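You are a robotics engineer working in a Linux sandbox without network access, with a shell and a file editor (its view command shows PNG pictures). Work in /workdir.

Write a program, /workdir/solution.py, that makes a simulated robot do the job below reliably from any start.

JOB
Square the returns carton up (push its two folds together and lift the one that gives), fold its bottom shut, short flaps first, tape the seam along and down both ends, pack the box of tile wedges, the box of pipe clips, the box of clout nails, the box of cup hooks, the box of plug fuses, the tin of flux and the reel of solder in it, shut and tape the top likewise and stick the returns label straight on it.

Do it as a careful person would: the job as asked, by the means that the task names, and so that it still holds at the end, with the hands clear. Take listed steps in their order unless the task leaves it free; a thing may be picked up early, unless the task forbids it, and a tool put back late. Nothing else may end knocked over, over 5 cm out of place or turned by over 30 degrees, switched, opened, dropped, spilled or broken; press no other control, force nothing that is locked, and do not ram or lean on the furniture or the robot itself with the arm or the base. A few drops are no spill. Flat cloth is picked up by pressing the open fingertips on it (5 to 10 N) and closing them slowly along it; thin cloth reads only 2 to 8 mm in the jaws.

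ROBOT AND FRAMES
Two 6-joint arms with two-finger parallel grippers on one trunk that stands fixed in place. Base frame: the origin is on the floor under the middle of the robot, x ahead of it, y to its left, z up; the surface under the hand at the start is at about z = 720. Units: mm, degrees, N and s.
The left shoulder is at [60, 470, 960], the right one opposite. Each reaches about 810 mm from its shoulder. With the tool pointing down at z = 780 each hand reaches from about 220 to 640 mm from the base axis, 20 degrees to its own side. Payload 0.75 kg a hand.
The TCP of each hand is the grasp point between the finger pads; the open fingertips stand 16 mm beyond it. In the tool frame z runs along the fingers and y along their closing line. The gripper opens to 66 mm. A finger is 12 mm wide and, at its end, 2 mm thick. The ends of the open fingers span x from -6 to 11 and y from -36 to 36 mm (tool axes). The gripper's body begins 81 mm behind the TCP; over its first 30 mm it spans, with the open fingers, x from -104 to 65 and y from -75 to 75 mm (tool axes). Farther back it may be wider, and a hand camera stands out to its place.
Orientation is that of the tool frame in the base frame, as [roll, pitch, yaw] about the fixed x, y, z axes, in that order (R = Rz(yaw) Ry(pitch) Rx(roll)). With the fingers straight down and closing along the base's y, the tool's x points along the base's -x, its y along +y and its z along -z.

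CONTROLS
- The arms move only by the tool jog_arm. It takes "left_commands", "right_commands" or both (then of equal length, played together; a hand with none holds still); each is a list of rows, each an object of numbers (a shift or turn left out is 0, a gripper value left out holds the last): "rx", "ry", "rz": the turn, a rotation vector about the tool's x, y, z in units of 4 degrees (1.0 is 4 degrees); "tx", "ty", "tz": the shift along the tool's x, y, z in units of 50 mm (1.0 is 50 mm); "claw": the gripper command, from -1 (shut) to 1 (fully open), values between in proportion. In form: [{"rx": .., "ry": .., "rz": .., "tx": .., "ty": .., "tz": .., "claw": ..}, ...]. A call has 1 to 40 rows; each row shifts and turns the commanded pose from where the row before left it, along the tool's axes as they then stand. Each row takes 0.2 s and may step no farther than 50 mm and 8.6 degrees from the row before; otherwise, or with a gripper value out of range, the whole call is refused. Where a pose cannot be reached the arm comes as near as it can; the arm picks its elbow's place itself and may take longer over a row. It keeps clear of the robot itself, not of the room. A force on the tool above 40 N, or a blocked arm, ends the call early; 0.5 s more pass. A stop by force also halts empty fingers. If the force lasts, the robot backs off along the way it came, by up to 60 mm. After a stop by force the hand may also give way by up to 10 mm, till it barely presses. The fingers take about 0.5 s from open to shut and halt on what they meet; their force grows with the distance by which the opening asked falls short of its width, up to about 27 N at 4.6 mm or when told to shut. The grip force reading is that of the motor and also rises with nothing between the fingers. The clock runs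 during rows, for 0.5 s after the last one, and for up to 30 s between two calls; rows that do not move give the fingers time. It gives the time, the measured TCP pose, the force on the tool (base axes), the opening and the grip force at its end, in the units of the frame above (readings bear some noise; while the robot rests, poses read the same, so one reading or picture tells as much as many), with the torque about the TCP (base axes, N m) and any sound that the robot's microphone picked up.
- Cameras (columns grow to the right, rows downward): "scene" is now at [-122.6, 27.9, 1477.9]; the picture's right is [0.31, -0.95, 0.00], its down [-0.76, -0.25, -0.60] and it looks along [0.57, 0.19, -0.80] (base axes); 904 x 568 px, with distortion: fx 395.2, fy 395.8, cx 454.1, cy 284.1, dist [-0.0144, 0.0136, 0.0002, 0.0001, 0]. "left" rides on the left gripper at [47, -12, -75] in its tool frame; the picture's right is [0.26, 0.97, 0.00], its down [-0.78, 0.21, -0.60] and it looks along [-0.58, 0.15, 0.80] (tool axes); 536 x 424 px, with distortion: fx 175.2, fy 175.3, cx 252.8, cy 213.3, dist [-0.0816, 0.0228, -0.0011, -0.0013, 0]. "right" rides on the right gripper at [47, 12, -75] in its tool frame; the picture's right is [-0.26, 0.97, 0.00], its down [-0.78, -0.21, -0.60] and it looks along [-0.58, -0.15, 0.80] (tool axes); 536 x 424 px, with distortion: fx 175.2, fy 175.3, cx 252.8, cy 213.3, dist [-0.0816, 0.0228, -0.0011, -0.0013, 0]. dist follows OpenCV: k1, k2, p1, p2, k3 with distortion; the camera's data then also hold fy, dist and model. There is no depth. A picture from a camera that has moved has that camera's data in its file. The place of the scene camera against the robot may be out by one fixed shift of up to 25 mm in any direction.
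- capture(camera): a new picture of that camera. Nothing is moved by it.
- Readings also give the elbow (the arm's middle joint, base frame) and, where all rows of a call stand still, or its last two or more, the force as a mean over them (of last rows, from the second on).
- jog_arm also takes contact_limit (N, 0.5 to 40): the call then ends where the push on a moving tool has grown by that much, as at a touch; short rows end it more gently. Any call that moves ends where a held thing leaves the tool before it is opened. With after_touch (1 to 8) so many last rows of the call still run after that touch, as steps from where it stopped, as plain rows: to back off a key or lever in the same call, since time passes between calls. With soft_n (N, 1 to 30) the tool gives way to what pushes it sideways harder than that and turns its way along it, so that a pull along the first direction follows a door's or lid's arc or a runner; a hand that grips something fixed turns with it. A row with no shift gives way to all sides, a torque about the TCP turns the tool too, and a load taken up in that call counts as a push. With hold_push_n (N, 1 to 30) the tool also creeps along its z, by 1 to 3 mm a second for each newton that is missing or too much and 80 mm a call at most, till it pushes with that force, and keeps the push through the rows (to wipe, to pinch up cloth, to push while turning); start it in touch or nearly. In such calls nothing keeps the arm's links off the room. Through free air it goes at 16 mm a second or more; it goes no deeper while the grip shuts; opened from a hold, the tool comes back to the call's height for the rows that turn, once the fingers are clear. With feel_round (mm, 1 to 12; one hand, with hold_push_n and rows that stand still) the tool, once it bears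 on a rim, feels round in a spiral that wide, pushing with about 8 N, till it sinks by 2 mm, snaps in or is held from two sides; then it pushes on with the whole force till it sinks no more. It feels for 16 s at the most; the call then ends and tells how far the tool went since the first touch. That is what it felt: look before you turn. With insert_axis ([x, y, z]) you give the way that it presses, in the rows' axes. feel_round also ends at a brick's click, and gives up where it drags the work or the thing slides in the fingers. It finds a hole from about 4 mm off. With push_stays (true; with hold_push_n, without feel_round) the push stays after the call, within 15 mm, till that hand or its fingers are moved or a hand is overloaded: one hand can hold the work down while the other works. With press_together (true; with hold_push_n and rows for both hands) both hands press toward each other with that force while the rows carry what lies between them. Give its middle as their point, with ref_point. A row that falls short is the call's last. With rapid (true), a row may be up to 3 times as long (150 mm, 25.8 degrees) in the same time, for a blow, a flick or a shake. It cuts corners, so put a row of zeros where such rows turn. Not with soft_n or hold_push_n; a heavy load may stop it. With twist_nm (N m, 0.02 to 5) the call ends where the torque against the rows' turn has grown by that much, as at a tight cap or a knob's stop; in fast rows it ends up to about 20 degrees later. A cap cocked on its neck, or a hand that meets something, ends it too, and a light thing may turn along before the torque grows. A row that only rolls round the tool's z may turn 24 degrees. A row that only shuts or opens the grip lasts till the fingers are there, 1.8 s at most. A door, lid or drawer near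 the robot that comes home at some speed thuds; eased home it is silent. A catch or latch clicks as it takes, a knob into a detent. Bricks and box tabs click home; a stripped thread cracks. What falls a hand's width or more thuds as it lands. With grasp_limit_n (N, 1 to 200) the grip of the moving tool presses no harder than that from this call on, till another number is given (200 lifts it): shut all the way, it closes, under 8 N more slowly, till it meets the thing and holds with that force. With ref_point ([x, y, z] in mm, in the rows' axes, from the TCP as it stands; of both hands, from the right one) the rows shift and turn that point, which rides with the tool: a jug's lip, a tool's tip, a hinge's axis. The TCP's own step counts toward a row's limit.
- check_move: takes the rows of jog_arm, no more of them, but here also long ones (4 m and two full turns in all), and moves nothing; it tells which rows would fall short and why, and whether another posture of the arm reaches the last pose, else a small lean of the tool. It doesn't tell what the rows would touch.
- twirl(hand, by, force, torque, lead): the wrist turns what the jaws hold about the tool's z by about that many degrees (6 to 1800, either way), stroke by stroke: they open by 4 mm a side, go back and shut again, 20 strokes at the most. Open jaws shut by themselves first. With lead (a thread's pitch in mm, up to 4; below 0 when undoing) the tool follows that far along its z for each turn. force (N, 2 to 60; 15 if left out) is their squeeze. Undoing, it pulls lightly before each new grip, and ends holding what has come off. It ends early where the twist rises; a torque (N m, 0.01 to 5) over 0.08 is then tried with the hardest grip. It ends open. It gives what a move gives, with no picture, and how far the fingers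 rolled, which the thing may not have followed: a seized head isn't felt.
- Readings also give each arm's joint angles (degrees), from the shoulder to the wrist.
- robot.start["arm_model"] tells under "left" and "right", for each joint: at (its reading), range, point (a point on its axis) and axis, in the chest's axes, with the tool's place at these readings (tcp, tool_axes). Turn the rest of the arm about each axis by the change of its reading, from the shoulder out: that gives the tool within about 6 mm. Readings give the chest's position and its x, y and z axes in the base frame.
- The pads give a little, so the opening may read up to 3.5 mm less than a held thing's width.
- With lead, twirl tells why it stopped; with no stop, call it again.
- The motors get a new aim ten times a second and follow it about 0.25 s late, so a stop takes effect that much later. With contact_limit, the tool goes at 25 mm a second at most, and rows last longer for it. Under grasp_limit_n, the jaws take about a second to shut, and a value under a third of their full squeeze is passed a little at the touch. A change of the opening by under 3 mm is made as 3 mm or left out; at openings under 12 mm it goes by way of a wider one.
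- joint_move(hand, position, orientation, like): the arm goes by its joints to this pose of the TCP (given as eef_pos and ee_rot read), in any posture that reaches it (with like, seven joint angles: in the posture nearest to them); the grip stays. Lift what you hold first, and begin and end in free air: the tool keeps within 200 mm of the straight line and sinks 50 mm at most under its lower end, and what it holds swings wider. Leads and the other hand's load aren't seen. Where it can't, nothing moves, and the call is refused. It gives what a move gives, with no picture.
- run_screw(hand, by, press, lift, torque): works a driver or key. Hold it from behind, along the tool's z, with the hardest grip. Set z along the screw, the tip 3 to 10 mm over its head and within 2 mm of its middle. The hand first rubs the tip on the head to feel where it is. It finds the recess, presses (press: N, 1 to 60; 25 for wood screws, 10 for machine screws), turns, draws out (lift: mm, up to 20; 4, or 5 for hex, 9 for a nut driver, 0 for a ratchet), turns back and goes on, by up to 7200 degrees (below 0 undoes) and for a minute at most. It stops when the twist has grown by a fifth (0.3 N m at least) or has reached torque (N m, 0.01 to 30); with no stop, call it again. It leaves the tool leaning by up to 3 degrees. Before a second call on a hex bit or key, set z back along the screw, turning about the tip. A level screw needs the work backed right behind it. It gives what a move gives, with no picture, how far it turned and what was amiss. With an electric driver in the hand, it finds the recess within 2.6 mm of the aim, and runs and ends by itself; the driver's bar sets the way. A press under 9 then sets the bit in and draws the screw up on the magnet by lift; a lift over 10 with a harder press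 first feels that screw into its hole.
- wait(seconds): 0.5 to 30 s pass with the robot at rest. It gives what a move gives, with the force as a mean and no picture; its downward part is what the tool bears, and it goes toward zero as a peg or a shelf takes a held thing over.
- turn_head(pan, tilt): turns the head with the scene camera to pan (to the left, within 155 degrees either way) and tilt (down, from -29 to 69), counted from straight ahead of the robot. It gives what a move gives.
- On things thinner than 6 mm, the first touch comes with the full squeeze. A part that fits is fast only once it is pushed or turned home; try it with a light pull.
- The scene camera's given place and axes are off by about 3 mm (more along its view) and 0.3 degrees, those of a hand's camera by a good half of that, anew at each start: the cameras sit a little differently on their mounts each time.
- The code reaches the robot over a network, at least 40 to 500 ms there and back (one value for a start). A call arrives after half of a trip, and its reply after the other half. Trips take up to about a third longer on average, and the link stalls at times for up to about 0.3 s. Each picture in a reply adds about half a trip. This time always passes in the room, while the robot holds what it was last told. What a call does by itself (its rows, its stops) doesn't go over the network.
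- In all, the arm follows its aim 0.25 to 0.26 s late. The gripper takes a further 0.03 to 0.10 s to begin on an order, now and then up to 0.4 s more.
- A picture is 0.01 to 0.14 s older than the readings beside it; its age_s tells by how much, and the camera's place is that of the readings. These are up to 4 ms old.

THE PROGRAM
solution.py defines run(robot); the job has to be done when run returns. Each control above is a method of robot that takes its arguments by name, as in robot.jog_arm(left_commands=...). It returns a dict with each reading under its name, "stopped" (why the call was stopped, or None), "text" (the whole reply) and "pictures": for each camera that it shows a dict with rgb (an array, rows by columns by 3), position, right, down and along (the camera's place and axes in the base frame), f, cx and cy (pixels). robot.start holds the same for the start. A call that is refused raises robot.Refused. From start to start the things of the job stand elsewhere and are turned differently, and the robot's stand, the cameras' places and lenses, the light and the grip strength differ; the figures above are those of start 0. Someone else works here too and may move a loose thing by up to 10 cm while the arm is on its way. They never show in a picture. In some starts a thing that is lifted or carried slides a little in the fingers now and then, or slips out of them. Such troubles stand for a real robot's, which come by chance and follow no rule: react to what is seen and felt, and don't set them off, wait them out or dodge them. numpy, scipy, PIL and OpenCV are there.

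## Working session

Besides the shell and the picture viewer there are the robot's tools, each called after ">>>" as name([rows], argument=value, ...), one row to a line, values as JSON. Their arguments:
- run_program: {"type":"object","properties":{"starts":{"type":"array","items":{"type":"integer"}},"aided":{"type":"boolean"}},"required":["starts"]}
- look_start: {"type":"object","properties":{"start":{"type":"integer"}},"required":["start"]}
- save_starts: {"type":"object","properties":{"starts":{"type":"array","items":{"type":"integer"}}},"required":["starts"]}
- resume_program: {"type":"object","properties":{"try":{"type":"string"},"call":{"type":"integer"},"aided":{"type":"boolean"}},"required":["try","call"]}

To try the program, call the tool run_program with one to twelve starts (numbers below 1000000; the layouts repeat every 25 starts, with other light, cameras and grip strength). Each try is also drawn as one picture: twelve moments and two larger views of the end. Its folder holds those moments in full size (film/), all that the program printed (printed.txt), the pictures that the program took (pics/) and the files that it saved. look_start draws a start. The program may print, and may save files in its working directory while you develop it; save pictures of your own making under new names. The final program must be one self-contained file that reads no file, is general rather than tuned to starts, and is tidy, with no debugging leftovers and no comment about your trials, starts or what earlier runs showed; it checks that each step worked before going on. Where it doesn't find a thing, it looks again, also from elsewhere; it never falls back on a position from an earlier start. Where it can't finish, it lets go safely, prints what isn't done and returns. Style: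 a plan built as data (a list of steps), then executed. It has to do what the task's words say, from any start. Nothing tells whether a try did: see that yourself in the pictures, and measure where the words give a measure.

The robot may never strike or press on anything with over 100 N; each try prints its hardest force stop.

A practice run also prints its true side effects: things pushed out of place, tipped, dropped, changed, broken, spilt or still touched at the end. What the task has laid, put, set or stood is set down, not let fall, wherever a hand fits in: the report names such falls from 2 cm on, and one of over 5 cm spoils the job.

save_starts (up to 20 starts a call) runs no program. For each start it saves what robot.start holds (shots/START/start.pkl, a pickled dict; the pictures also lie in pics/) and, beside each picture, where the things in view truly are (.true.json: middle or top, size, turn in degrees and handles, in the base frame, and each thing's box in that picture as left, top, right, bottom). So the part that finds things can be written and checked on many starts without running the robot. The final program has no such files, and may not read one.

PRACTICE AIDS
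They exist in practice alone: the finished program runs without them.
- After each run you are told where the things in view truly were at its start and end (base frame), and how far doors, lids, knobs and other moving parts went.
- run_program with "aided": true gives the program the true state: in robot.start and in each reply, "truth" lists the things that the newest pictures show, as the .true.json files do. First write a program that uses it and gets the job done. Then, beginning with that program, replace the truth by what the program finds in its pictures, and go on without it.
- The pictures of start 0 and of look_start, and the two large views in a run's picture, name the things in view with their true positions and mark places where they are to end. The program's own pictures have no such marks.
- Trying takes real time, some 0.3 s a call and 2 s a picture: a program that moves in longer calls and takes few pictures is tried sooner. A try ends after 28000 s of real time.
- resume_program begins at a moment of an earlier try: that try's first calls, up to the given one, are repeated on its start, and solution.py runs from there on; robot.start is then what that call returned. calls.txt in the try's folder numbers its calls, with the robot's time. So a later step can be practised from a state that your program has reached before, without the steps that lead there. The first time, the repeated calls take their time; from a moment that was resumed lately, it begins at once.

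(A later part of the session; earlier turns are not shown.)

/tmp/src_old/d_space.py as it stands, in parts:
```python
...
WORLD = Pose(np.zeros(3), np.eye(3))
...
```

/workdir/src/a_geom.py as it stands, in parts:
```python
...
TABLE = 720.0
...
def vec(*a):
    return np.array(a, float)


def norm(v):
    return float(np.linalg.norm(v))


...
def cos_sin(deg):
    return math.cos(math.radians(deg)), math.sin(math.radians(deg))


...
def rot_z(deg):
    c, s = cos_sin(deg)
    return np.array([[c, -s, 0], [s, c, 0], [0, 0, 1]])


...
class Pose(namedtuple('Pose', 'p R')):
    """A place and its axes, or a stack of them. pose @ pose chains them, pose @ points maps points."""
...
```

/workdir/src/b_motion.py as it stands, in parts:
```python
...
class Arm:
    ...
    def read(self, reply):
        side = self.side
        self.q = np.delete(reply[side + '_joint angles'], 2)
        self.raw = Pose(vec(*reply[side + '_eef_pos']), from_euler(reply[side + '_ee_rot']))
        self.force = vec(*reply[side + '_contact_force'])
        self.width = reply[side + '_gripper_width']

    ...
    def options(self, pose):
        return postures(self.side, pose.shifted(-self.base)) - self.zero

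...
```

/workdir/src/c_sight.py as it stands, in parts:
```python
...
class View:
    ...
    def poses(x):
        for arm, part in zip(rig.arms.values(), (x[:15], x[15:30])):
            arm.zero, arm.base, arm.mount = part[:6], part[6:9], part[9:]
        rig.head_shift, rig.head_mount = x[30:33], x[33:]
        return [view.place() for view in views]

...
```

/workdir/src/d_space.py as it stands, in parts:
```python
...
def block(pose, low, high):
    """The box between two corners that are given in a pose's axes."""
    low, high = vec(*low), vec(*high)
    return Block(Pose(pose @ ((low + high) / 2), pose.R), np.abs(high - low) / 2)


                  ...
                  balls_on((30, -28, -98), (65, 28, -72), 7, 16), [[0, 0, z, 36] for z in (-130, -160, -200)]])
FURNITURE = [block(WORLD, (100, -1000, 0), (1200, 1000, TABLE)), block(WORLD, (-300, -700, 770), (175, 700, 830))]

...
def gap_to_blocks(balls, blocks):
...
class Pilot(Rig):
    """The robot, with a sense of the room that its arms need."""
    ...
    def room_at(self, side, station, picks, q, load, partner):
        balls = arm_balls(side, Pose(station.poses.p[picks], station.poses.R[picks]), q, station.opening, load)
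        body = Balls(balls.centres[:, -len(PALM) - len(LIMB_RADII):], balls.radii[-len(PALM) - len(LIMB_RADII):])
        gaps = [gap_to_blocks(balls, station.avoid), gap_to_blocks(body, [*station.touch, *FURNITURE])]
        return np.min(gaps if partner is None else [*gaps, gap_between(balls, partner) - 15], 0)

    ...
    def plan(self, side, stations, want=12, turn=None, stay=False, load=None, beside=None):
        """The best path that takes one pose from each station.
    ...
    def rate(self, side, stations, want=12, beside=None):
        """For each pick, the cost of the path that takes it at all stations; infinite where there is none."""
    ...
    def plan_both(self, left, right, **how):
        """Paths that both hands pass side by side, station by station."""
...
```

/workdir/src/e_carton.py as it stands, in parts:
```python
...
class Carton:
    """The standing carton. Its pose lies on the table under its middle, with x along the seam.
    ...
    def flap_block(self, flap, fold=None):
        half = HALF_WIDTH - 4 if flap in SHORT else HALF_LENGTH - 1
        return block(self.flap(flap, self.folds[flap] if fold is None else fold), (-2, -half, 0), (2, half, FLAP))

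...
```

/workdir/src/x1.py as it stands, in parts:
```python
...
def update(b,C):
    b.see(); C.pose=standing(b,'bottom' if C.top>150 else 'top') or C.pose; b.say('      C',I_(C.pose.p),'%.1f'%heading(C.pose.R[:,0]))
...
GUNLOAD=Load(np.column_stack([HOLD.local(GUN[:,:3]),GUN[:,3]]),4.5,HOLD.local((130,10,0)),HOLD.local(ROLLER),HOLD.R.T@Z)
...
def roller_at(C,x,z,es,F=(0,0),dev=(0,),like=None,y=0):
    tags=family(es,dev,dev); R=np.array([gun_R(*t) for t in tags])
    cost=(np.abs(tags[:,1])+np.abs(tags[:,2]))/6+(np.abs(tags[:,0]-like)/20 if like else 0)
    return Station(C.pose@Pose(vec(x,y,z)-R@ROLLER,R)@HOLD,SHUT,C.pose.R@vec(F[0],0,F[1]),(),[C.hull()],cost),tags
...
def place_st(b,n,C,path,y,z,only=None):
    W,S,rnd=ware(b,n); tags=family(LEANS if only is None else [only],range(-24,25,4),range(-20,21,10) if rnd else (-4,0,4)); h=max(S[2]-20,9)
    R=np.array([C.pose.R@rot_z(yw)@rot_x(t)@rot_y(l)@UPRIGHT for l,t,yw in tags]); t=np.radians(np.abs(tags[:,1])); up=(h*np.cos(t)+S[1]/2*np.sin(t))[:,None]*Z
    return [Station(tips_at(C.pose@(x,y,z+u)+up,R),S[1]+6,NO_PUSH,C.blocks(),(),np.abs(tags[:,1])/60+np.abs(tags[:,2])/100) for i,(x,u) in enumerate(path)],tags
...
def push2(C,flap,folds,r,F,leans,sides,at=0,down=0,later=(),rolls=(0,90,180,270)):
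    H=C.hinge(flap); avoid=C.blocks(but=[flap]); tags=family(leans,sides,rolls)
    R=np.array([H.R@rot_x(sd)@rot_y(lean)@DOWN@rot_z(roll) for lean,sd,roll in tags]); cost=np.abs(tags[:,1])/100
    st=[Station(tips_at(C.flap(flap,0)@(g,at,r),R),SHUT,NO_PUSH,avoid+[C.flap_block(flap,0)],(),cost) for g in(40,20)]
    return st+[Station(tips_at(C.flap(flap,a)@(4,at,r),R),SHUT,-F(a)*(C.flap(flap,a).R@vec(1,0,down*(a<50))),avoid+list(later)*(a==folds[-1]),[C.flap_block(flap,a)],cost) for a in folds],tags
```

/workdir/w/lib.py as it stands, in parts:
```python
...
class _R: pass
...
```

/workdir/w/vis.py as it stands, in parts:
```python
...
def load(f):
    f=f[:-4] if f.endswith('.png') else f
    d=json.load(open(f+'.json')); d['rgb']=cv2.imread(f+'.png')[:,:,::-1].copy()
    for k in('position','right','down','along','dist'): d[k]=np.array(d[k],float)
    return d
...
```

```bash
cd /workdir
python3 - <<'E'
s=open('/workdir/src/d_space.py').read()
s=s.replace("FURNITURE = [block(WORLD, (100, -1000, 0), (1200, 1000, TABLE)), block(WORLD, (-300, -700, 770), (175, 700, 830))]","TOP, SLAB = block(WORLD, (100, -1000, 0), (1200, 1000, TABLE)), block(WORLD, (-300, -700, 770), (175, 700, 830))\nFURNITURE = [TOP, SLAB]")
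s=s.replace("gaps = [gap_to_blocks(balls, station.avoid), gap_to_blocks(body, [*station.touch, *FURNITURE])]","gaps = [gap_to_blocks(balls, [*station.avoid, SLAB]), gap_to_blocks(body, [*station.touch, TOP])]")
open('/workdir/src/d_space.py','w').write(s)
E
cat > w/sites.py <<'E'
exec(open('/workdir/w/lib.py').read()); exec(open('/workdir/src/x1.py').read())
r=_R(); r.start=pickle.load(open('/workdir/shots/7/start.pkl','rb')); b=Pilot(r)
def tape_path(C):
    T=C.top; D=(-6,0,6); up=range(80,96,5); dn=(30,34,38); st=[]
    st+=[roller_at(C,-136-g,T-62,up,(F,0),like=88) for g,F in((25,0),(0,6))]
    st+=[roller_at(C,-136,T-h,up,(6,0),like=85) for h in(30,5)]
    st+=[roller_at(C,-124-12*cos_sin(a)[0],T+12*cos_sin(a)[1],range(70,91,5),(3*cos_sin(a)[0],-3*cos_sin(a)[1]),like=80) for a in(0,90)]
    st+=[roller_at(C,x,T+12,range(22,86,4),(0,-7),D) for x in range(-114,115,19)]
    st+=[roller_at(C,142,T+12,dn,like=30)]
    st+=[roller_at(C,136,T-h,dn,(-5,0),like=30) for h in(10,40,64)]+[roller_at(C,136+g,T-64,(e,),(-5,0)) for e,g in((42,0),(50,0),(58,3),(58,30))]
    return [s for s,t in st]
def t(f):
    try:
        p=f(); p=list(p.values()) if isinstance(p,dict) else [p]
        return '%3.1f/%2d'%(max(q.cost for q in p),min(q.room for q in p))
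    except OutOfReach: return '  --  '
top=int(sys.argv[1])
for seam in map(int,sys.argv[2:]):
  print('seam',seam)
  for x in(370,400,430,460):
    o=[]
    for y in(-90,-50,-10,30):
        C=Carton(Pose(vec(x,y,TABLE),rot_z(seam)),top); A=(0,30,60,90); F=lambda a:0; s=''
        s+=t(lambda:b.plan_both(push2(C,0,A+(120,137),50,F,range(-20,41,10),range(-40,41,20))[0],push2(C,180,A+((95,97) if top<150 else (120,137)),50,F,range(-20,61,10),range(-40,41,10),at=-35*(top<150),later=[C.flap_block(-90,a) for a in range(15,91,15) if top<150])[0],turn=25))
        C.folds.update({0:90,180:90})
        s+=' '+t(lambda:b.plan_both(*[push2(C,f,A,65,F,range(0,61,10),range(-50,51,25))[0] for f in(-90,90)],turn=25))
        C.folds.update({90:90,-90:90})
        s+=' '+t(lambda:b.plan('right',tape_path(C),turn=15,beside=[None],load=GUNLOAD))
        o.append(s)
    print(x,' | '.join(o),flush=True)
E
(python3 w/sites.py 105 130 140 > w/s1.txt &  python3 w/sites.py 105 150 160 170 > w/s2.txt; wait); cat w/s1.txt w/s2.txt
```

```text
seam 130
370 0.7/ 9 1.0/ 8 0.9/16 | 0.7/ 9 0.9/ 8   --   | 0.7/ 9 1.2/10   --   | 0.7/ 9 1.1/10   --  
400 0.7/ 9 1.2/ 8 0.9/16 | 0.7/ 9 1.0/ 7   --   | 0.7/ 9 1.0/ 7   --   | 0.7/ 9 1.1/10   --  
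430 0.8/ 9 1.3/ 8 0.9/16 | 0.7/ 9 1.1/ 8   --   | 0.7/ 9 1.0/ 7   --   | 0.8/ 9 1.0/ 7   --  
460 0.9/ 3 1.6/11 0.9/19 | 0.7/ 8 1.2/ 8   --   | 1.0/ 9 1.1/ 8   --   | 1.3/ 5 1.0/ 7   --  
seam 140
370 0.7/ 9 0.9/ 9 0.8/14 | 0.7/ 9 1.0/11 0.8/14 | 0.7/ 9 1.1/10 0.9/21 | 0.7/ 5 1.1/10   --  
400 0.7/ 8 1.0/ 9 0.7/16 | 0.7/ 8 0.9/ 9 0.8/16 | 0.7/ 7 1.1/10   --   | 1.1/ 5 1.0/10   --  
430 0.8/ 7 1.2/ 8 0.7/16 | 0.8/ 7 1.0/ 8 0.8/16 | 1.1/ 4 0.9/ 9   --   | 1.7/ 4 1.0/10   --  
460 0.9/ 3 1.3/14 0.7/16 | 1.2/ 4 1.1/ 8 0.8/16 | 1.7/ 4 1.0/ 8   --   | 2.1/ 2 1.0/ 8   --  
seam 150
370 0.7/ 8 0.8/11 0.7/ 3 | 0.7/ 5 1.2/14 0.8/ 3 | 1.0/ 5 1.1/10 0.8/ 3 | 1.3/ 3 1.0/10 0.9/ 3
400 0.7/ 7 1.1/ 8 0.6/16 | 1.0/ 4 1.1/11 0.7/16 | 1.3/ 3 1.2/10 0.7/16 | 2.0/ 0 1.1/10 0.8/16
430 0.9/ 3 1.1/ 8 0.6/16 | 1.2/ 4 1.1/ 8 0.6/16 | 2.0/ 3 1.2/10 0.7/16 | 2.5/ 0 1.1/10 0.8/16
460 1.0/ 3 1.0/ 9 0.6/16 | 1.8/ 2 1.0/ 8 0.6/16 | 1.9/ 2 1.0/ 8 0.7/16 | 2.1/ 3 1.2/11 0.8/16
seam 160
370 0.8/ 7 1.1/ 9   --   | 1.2/ 4 1.3/ 9   --   | 1.3/ 3 1.3/ 9   --   | 2.1/ 0 1.2/ 9   --  
400 1.1/ 4 0.7/11 0.6/16 | 1.2/ 4 1.1/11 0.6/16 | 2.2/ 0 1.2/ 9 0.6/16 | 2.6/ 0 1.2/ 9 0.7/16
430 1.0/ 3 0.9/11 0.5/16 | 1.8/ 2 0.9/15 0.6/16 | 2.6/ 0 1.1/11 0.6/16 | 2.0/ 3 1.1/ 9 0.7/16
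460 1.3/ 3 0.9/ 9 0.6/16 | 2.1/ 2 0.8/11 0.6/16 | 2.8/ 2 0.8/15 0.6/16 |   --   1.1/ 9 0.7/16
seam 170
370 1.1/ 4 1.1/11   --   | 1.2/ 4 1.1/ 9   --   | 2.2/ 0 1.1/ 9   --   | 1.3/ 6 1.1/ 9   --  
400 1.0/ 3 0.9/11 0.6/ 9 | 1.8/ 2 1.0/11 0.6/ 9 | 2.8/ 0 1.0/ 9 0.6/ 9 | 1.8/ 4 1.0/ 9 0.6/ 9
430 1.3/ 3 0.7/11 0.6/16 | 2.1/ 2 0.9/11 0.6/16 | 2.7/ 2 1.0/ 9 0.6/16 |   --   1.0/ 9 0.7/16
460   --   0.8/11 0.6/16 | 2.6/ 3 0.7/11 0.6/16 |   --   0.9/11 0.7/16 |   --   1.0/ 9   --  
```

```bash
cd /workdir; cat > w/slots.py <<'E'
exec(open('/workdir/w/lib.py').read()); exec(open('/workdir/src/x1.py').read())
r=_R(); r.start=pickle.load(open('/workdir/shots/7/start.pkl','rb')); b=Pilot(r)
b.T={'box':dict(centre=[0,0,0],size=[75,50,36],yaw=0)}
for site,seam in(((345,-25),160),((375,-15),143),((395,-35),147),((385,-25),147),((395,-10),147),((410,10),150),((360,-50),145),((340,-60),140)):
    C=Carton(Pose(vec(*site,TABLE),rot_z(seam)),104); o=[]
    for x0,x1,y,z in[(x0,x1,y,8) for x0,x1 in((-45,-52),(32,8)) for y in(-38,38)]+[(-40,-55,-30,42),(0,0,-30,42)]:
        st,tags=place_st(b,'box',C,[(x0,205-z),(x0,150-z),(x0,100-z),(x0,30),(x0,5),(x1,4),(x1,0),(x1,28)],y,z); c=b.rate('left',st)
        if np.isfinite(c).any():
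            p=b.plan('left',st,beside=[None]); ls=tags[c<c.min()+1,0]; o.append('l%d..%d r%.0f c%.1f'%(ls.min(),ls.max(),p.room,p.cost))
        else: o.append('--')
    print(site,seam,round(norm(vec(*site)-(60,470))),' | '.join(o))
E
python3 w/slots.py > w/s1.txt & python3 w/sites.py 189 140 150 > w/s2.txt; wait; cat w/s1.txt w/s2.txt
```

```text
(345, -25) 160 571 l20..35 r9 c1.1 | l20..35 r9 c1.0 | l0..10 r10 c1.1 | l-5..10 r11 c0.9 | l20..40 r10 c1.0 | l10..30 r10 c0.9
(375, -15) 143 578 l20..35 r9 c1.1 | l20..35 r9 c1.1 | l0..10 r10 c1.0 | l-5..10 r11 c0.9 | l15..40 r10 c0.9 | l5..30 r11 c0.8
(395, -35) 147 606 l25..35 r9 c1.4 | l20..35 r9 c1.1 | l10..10 r5 c1.5 | l0..10 r10 c1.0 | l25..40 r9 c1.1 | l15..30 r10 c0.9
(385, -25) 147 592 l25..35 r9 c1.2 | l20..35 r9 c1.1 | l5..10 r6 c1.3 | l-5..10 r10 c1.0 | l20..40 r9 c1.0 | l10..30 r10 c0.9
(395, -10) 147 585 l20..35 r9 c1.1 | l20..35 r9 c1.1 | l0..10 r10 c1.1 | l-5..10 r11 c0.9 | l20..40 r10 c1.0 | l10..30 r10 c0.8
(410, 10) 150 578 l20..35 r9 c1.1 | l20..35 r9 c1.1 | l0..10 r10 c1.0 | l-5..10 r11 c0.9 | l15..40 r10 c0.9 | l5..30 r11 c0.8
(360, -50) 145 600 l25..35 r9 c1.3 | l20..35 r9 c1.1 | l5..10 r5 c1.5 | l-5..10 r10 c1.0 | l25..40 r9 c1.1 | l15..30 r10 c0.9
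(340, -60) 140 599 l25..35 r9 c1.3 | l20..35 r9 c1.1 | l5..10 r6 c1.4 | l-5..10 r10 c1.0 | l25..40 r9 c1.1 | l15..30 r10 c0.9
seam 140
370 0.7/ 5 1.1/ 8   --   | 0.8/ 5 1.2/ 8   --   | 0.8/ 5 0.8/11   --   | 1.5/ 5 1.2/ 5   --  
400 0.8/ 5 0.9/ 8   --   | 0.9/ 5 1.0/ 8   --   | 1.1/ 5 1.1/ 8   --   | 1.9/ 2 1.2/ 5   --  
430 0.8/ 3 1.2/ 8   --   | 1.1/ 5 1.0/ 8   --   | 1.9/ 2 0.9/ 8   --   |   --   0.9/ 8   --  
460 1.0/ 3 1.8/ 3   --   | 1.3/ 7 1.1/ 8   --   | 2.4/ 1 1.0/ 8   --   |   --   1.0/ 8   --  
seam 150
370 0.8/ 5 0.7/11   --   | 0.9/ 5 0.7/11   --   | 1.1/ 5 1.2/10   --   | 2.0/ 2 1.0/10   --  
400 0.9/ 5 1.0/ 8   --   | 1.1/ 5 0.8/11   --   | 1.1/ 7 0.6/11   --   | 2.4/ 1 1.2/ 4   --  
430 1.0/ 3 0.9/14 0.8/86 | 1.1/ 7 0.9/ 8   --   | 2.3/ 1 0.9/ 8   --   |   --   0.8/15   --  
460 1.2/ 3 1.1/11 0.8/86 | 1.4/ 7 0.9/ 8   --   | 2.8/ 1 0.9/ 8   --   |   --   0.9/ 8   --  
```

```bash
cd /workdir; cat > w/sites2.py <<'E'
exec(open('/workdir/w/lib.py').read()); exec(open('/workdir/src/x1.py').read())
r=_R(); r.start=pickle.load(open('/workdir/shots/7/start.pkl','rb')); b=Pilot(r)
def tape_path(C):
    T=C.top; D=(-8,-4,0,4,8); up=range(80,96,5); dn=(22,26,30,34,38); st=[]
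    st+=[roller_at(C,-136-g,T-62,up,(F,0),like=88) for g,F in((25,0),(0,6))]
    st+=[roller_at(C,-136,T-h,up,(6,0),like=85) for h in(30,5)]
    st+=[roller_at(C,-124-12*cos_sin(a)[0],T+12*cos_sin(a)[1],range(70,91,5),(3*cos_sin(a)[0],-3*cos_sin(a)[1]),like=80) for a in(0,90)]
    st+=[roller_at(C,x,T+12,range(22,86,4),(0,-7),D) for x in range(-114,115,12)]
    st+=[roller_at(C,142,T+12,dn,like=30)]
    st+=[roller_at(C,136,T-h,dn,(-5,0),like=30) for h in(10,40,64)]+[roller_at(C,136+g,T-64,(e,),(-5,0)) for e,g in((42,0),(50,0),(58,3),(58,30))]
    return st
if __name__=='__main__':
  for top,seam,x,y in((189,160,357,-61),(189,150,395,-10),(105,150,395,-10),(105,140,400,-10)):
    C=Carton(Pose(vec(x,y,TABLE),rot_z(seam)),top); C.folds=dict.fromkeys(C.folds,90); st=tape_path(C); print(top,seam,x,y)
    for i in(0,5,8,12,18,25,26,29,32):
        s,t=st[i]; k=np.flatnonzero((t[:,1]==0)&(t[:,2]==0)); q=b.right.options(Pose(s.poses.p[k],s.poses.R[k]))[0]
        print('  ',i,' '.join('e%d:%d,%d,%d'%(t[k][j,0],*np.nan_to_num(q[j,3:])) for j in sorted({0,len(k)//3,2*len(k)//3,len(k)-1})))
E
python3 w/sites2.py
```

```text
189 160 357 -61
   0 e80:49,35,103 e85:50,41,106 e90:51,47,109 e95:52,52,112
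   5 e70:26,30,123 e75:32,35,121 e85:40,46,121 e90:43,52,122
   8 e22:-113,43,-119 e42:-82,21,-142 e62:1,20,145 e82:35,40,124
   12 e22:-106,49,-123 e42:-81,29,-139 e62:-17,20,166 e82:30,35,131
   18 e22:-97,57,-127 e42:-79,40,-137 e62:-39,26,-166 e82:17,30,148
   25 e22:-89,66,-132 e42:-75,52,-135 e62:-51,36,-148 e82:-5,28,176
   26 e22:-87,69,-134 e26:-84,66,-134 e34:-80,61,-134 e38:-77,58,-135
   29 e22:-92,68,-121 e26:-90,65,-120 e34:-87,59,-119 e38:-86,55,-119
   32 e58:-74,37,-122
189 150 395 -10
   0 e80:33,28,126 e85:38,33,124 e90:42,38,124 e95:45,44,125
   5 e70:2,29,153 e75:11,33,147 e85:26,41,140 e90:31,45,139
   8 e22:-99,49,-133 e42:-73,33,-147 e62:-26,26,177 e82:18,36,147
   12 e22:-94,54,-136 e42:-73,39,-145 e62:-35,30,-170 e82:10,33,157
   18 e22:-88,61,-140 e42:-71,48,-144 e62:-45,37,-157 e82:-4,32,175
   25 e22:-82,69,-148 e42:-68,58,-146 e62:-50,46,-149 e82:-20,34,-164
   26 e22:-80,71,-151 e26:-78,70,-150 e34:-73,66,-148 e38:-70,64,-148
   29 e22:-84,70,-140 e26:-82,67,-138 e34:-78,62,-135 e38:-76,60,-134
   32 e58:-64,45,-132
105 150 395 -10
   0 e80:55,18,101 e85:56,24,104 e90:57,30,106 e95:58,35,109
   5 e70:4,14,151 e75:20,18,137 e85:38,28,126 e90:43,33,124
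   8 e22:-109,52,-117 e42:-95,32,-121 e62:-50,15,-156 e82:29,22,135
   12 e22:-103,55,-121 e42:-90,37,-123 e62:-59,20,-144 e82:17,18,149
   18 e22:-94,61,-127 e42:-84,45,-126 e62:-64,28,-135 e82:-7,17,179
   25 e22:-86,68,-136 e42:-77,54,-131 e62:-63,38,-131 e82:-33,21,-149
   26 e22:-84,70,-139 e26:-82,68,-138 e34:-78,63,-135 e38:-77,60,-134
   29 e22:-87,69,-131 e26:-86,66,-128 e34:-84,61,-124 e38:-83,58,-122
   32 e58:-78,41,-114
105 140 400 -10
   0 e80:43,8,120 e85:54,13,111 e90:60,19,108 e95:63,24,108
   5 e70:-34,17,-164 e75:-14,16,177 e85:22,20,147 e90:34,23,138
   8 e22:-97,59,-126 e42:-85,43,-126 e62:-62,25,-138 e82:1,17,168
   12 e22:-92,63,-130 e42:-81,48,-128 e62:-63,31,-134 e82:-16,18,-171
   18 e22:-85,68,-138 e42:-75,55,-132 e62:-62,39,-131 e82:-35,22,-147
   25 e22:-79,76,-153 e42:-70,65,-139 e62:-60,49,-132 e82:-44,30,-133
   26 e22:0,0,0 e26:-74,79,-160 e34:-71,74,-150 e38:-70,71,-146
   29 e22:0,0,0 e26:-77,76,-149 e34:-75,70,-139 e38:-73,67,-135
   32 e58:-68,51,-121
```

```bash
cd /workdir; cat > w/sites3.py <<'E'
exec(open('/workdir/w/sites2.py').read().split("if __name__")[0])
def t(f):
    try:
        p=f(); p=list(p.values()) if isinstance(p,dict) else [p]
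        return '%3.1f/%2d'%(max(q.cost for q in p),min(q.room for q in p))
    except OutOfReach: return '  --  '
top=int(sys.argv[1])
for seam in map(int,sys.argv[2:]):
  print('seam',seam,'top',top)
  for x in((340,380,420,460) if top>150 else (390,420,450)):
    o=[]
    for y in((-170,-130,-90,-50) if top>150 else (-110,-70,-30)):
        C=Carton(Pose(vec(x,y,TABLE),rot_z(seam)),top); A=(0,30,60,90); F=lambda a:0; s=''
        s+=t(lambda:b.plan_both(push2(C,0,A+(120,137),50,F,range(-20,61,10),range(-60,61,20))[0],push2(C,180,A+((95,97) if top<150 else (120,137)),50,F,range(-20,61,10),range(-60,61,10),at=-35*(top<150),later=[C.flap_block(-90,a) for a in range(15,91,15) if top<150])[0],turn=25))
        C.folds.update({0:90,180:90})
        s+=' '+t(lambda:b.plan_both(*[push2(C,f,A,60,F,range(0,61,10),range(-50,51,25))[0] for f in(-90,90)],turn=25))
        C.folds.update({90:90,-90:90}); st=tape_path(C)
        try:
            p=b.plan('right',[a for a,_ in st],turn=11,beside=[None],load=GUNLOAD); dev=max(np.abs(tg[i,1:]).sum() for (_,tg),i in zip(st,p.picks)); jump=max(abs(u.q[3]-v.q[3]) for u,v in zip(p.knots,p.knots[1:]))
            s+=' %3.1f/%2d d%2d j%2d'%(p.cost,min(p.room,99),dev,jump)
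        except OutOfReach: s+='      --       '
        o.append(s)
    print(x,' | '.join(o),flush=True)
E
(python3 w/sites3.py 189 155 165 175 > w/s1.txt & python3 w/sites3.py 105 145 155 165 > w/s2.txt; wait); cat w/s1.txt w/s2.txt
```

```text
seam 155 top 189
340   --   0.9/ 9 0.7/ 5 d12 j33 | 0.9/ 3 0.7/ 9 0.7/ 5 d12 j29 | 0.7/ 5 0.7/ 9 0.7/ 5 d16 j34 | 0.8/ 5 0.8/ 9      --       
380   --   1.0/ 9 0.6/38 d 8 j37 | 1.1/ 3 0.8/ 9 0.6/38 d 8 j30 | 0.9/ 5 0.7/ 9 0.6/38 d12 j25 | 1.0/ 5 0.6/ 9 0.7/38 d16 j26
420   --   1.3/ 9 0.5/76 d 4 j32 |   --   1.0/ 9 0.6/76 d 8 j38 | 1.0/ 3 0.8/13 0.6/76 d 8 j38 | 1.1/ 3 0.7/ 9 0.7/76 d12 j36
460   --   1.7/ 7 0.5/99 d 4 j13 |   --   1.3/ 9 0.6/99 d 8 j18 | 1.3/ 3 0.9/ 9 0.6/99 d 8 j32 | 1.6/ 7 0.9/11 0.6/97 d12 j33
seam 165 top 189
340   --   0.7/ 9 0.6/ 3 d 4 j17 |   --   0.6/ 9 0.6/ 3 d 4 j35 | 0.9/ 5 0.9/ 9 0.6/ 3 d 8 j34 | 1.0/ 5 0.8/ 9 0.6/ 3 d 8 j31
380   --   0.8/ 9 0.5/31 d 0 j13 |   --   0.7/ 9 0.5/31 d 4 j14 | 1.0/ 3 0.6/ 9 0.5/31 d 4 j33 | 1.4/ 5 0.7/ 9 0.6/31 d 8 j35
420   --   1.0/ 9 0.5/69 d 0 j12 |   --   0.8/ 9 0.5/69 d 0 j11 | 1.3/ 3 0.7/ 9 0.5/69 d 4 j14 | 1.4/ 7 0.6/ 9 0.6/69 d 8 j18
460   --   1.4/ 9 0.5/99 d 0 j19 |   --   1.0/ 9 0.5/96 d 0 j16 |   --   0.8/ 9 0.6/99 d 4 j16 | 3.1/ 1 0.7/ 9 0.6/97 d 4 j16
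seam 175 top 189
340   --   0.7/ 9 0.6/ 3 d 0 j12 |   --   0.7/ 9 0.6/ 3 d 0 j10 | 1.1/ 5 0.8/ 9 0.6/ 3 d 0 j14 | 1.1/ 3 0.7/ 9 0.6/ 3 d 4 j29
380   --   0.7/ 9 0.6/29 d 0 j23 |   --   0.6/ 9 0.5/29 d 0 j17 | 1.2/ 3 0.6/ 9 0.5/29 d 0 j14 | 1.4/ 3 0.7/ 9 0.5/29 d 0 j14
420   --   0.9/ 9      --        |   --   0.7/ 9 0.6/67 d 0 j31 |   --   0.6/ 9 0.6/67 d 0 j23 |   --   0.5/ 9 0.6/67 d 0 j22
460   --   1.1/ 9      --        |   --   0.9/ 9 0.7/99 d 0 j34 |   --   0.7/ 9      --        |   --   0.6/ 9      --       
seam 145 top 105
390 0.8/ 8 0.9/ 9 0.5/16 d 4 j17 | 0.7/ 8 0.9/ 9 0.6/16 d 8 j39 | 0.7/ 5 1.0/14 0.6/16 d 8 j32
420 0.8/ 3 1.0/13 0.5/16 d 4 j22 | 0.9/ 7 0.9/ 9 0.6/16 d 8 j35 | 1.1/ 4 0.9/ 9 0.6/16 d 8 j35
450 0.9/ 3 1.2/13 0.5/16 d 4 j22 | 1.1/ 4 1.0/13 0.6/16 d 8 j25 | 1.4/ 4 0.9/ 9 0.6/16 d 8 j30
seam 155 top 105
390 0.9/ 3 0.8/ 9 0.5/14 d 0 j 8 | 1.0/ 4 0.8/ 9 0.5/14 d 4 j20 | 1.2/ 3 1.2/ 9 0.5/14 d 4 j36
420 0.9/ 3 0.9/13 0.4/16 d 0 j 4 | 1.2/ 4 0.8/ 9 0.5/16 d 4 j24 | 1.5/ 4 0.9/ 9 0.5/16 d 4 j36
450 1.1/ 3 1.0/13 0.4/16 d 0 j 5 | 1.2/ 3 1.0/ 7 0.5/16 d 4 j12 | 1.9/ 2 0.8/ 9 0.5/16 d 4 j33
seam 165 top 105
390 1.0/ 3 0.8/ 9 0.5/ 3 d 0 j 6 | 1.1/ 4 1.0/ 9 0.5/ 3 d 0 j 5 | 1.7/ 3 1.1/ 9 0.5/ 3 d 0 j13
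420 1.2/ 3 0.8/ 9 0.5/16 d 0 j 7 | 1.6/ 4 0.7/ 9 0.5/16 d 0 j 6 | 1.9/ 2 0.9/ 9 0.5/16 d 0 j 5
450   --   0.9/13 0.5/16 d 0 j 8 | 1.8/ 3 0.7/ 9 0.5/16 d 0 j 7 | 2.4/ 2 0.6/ 9 0.5/16 d 0 j 5
```

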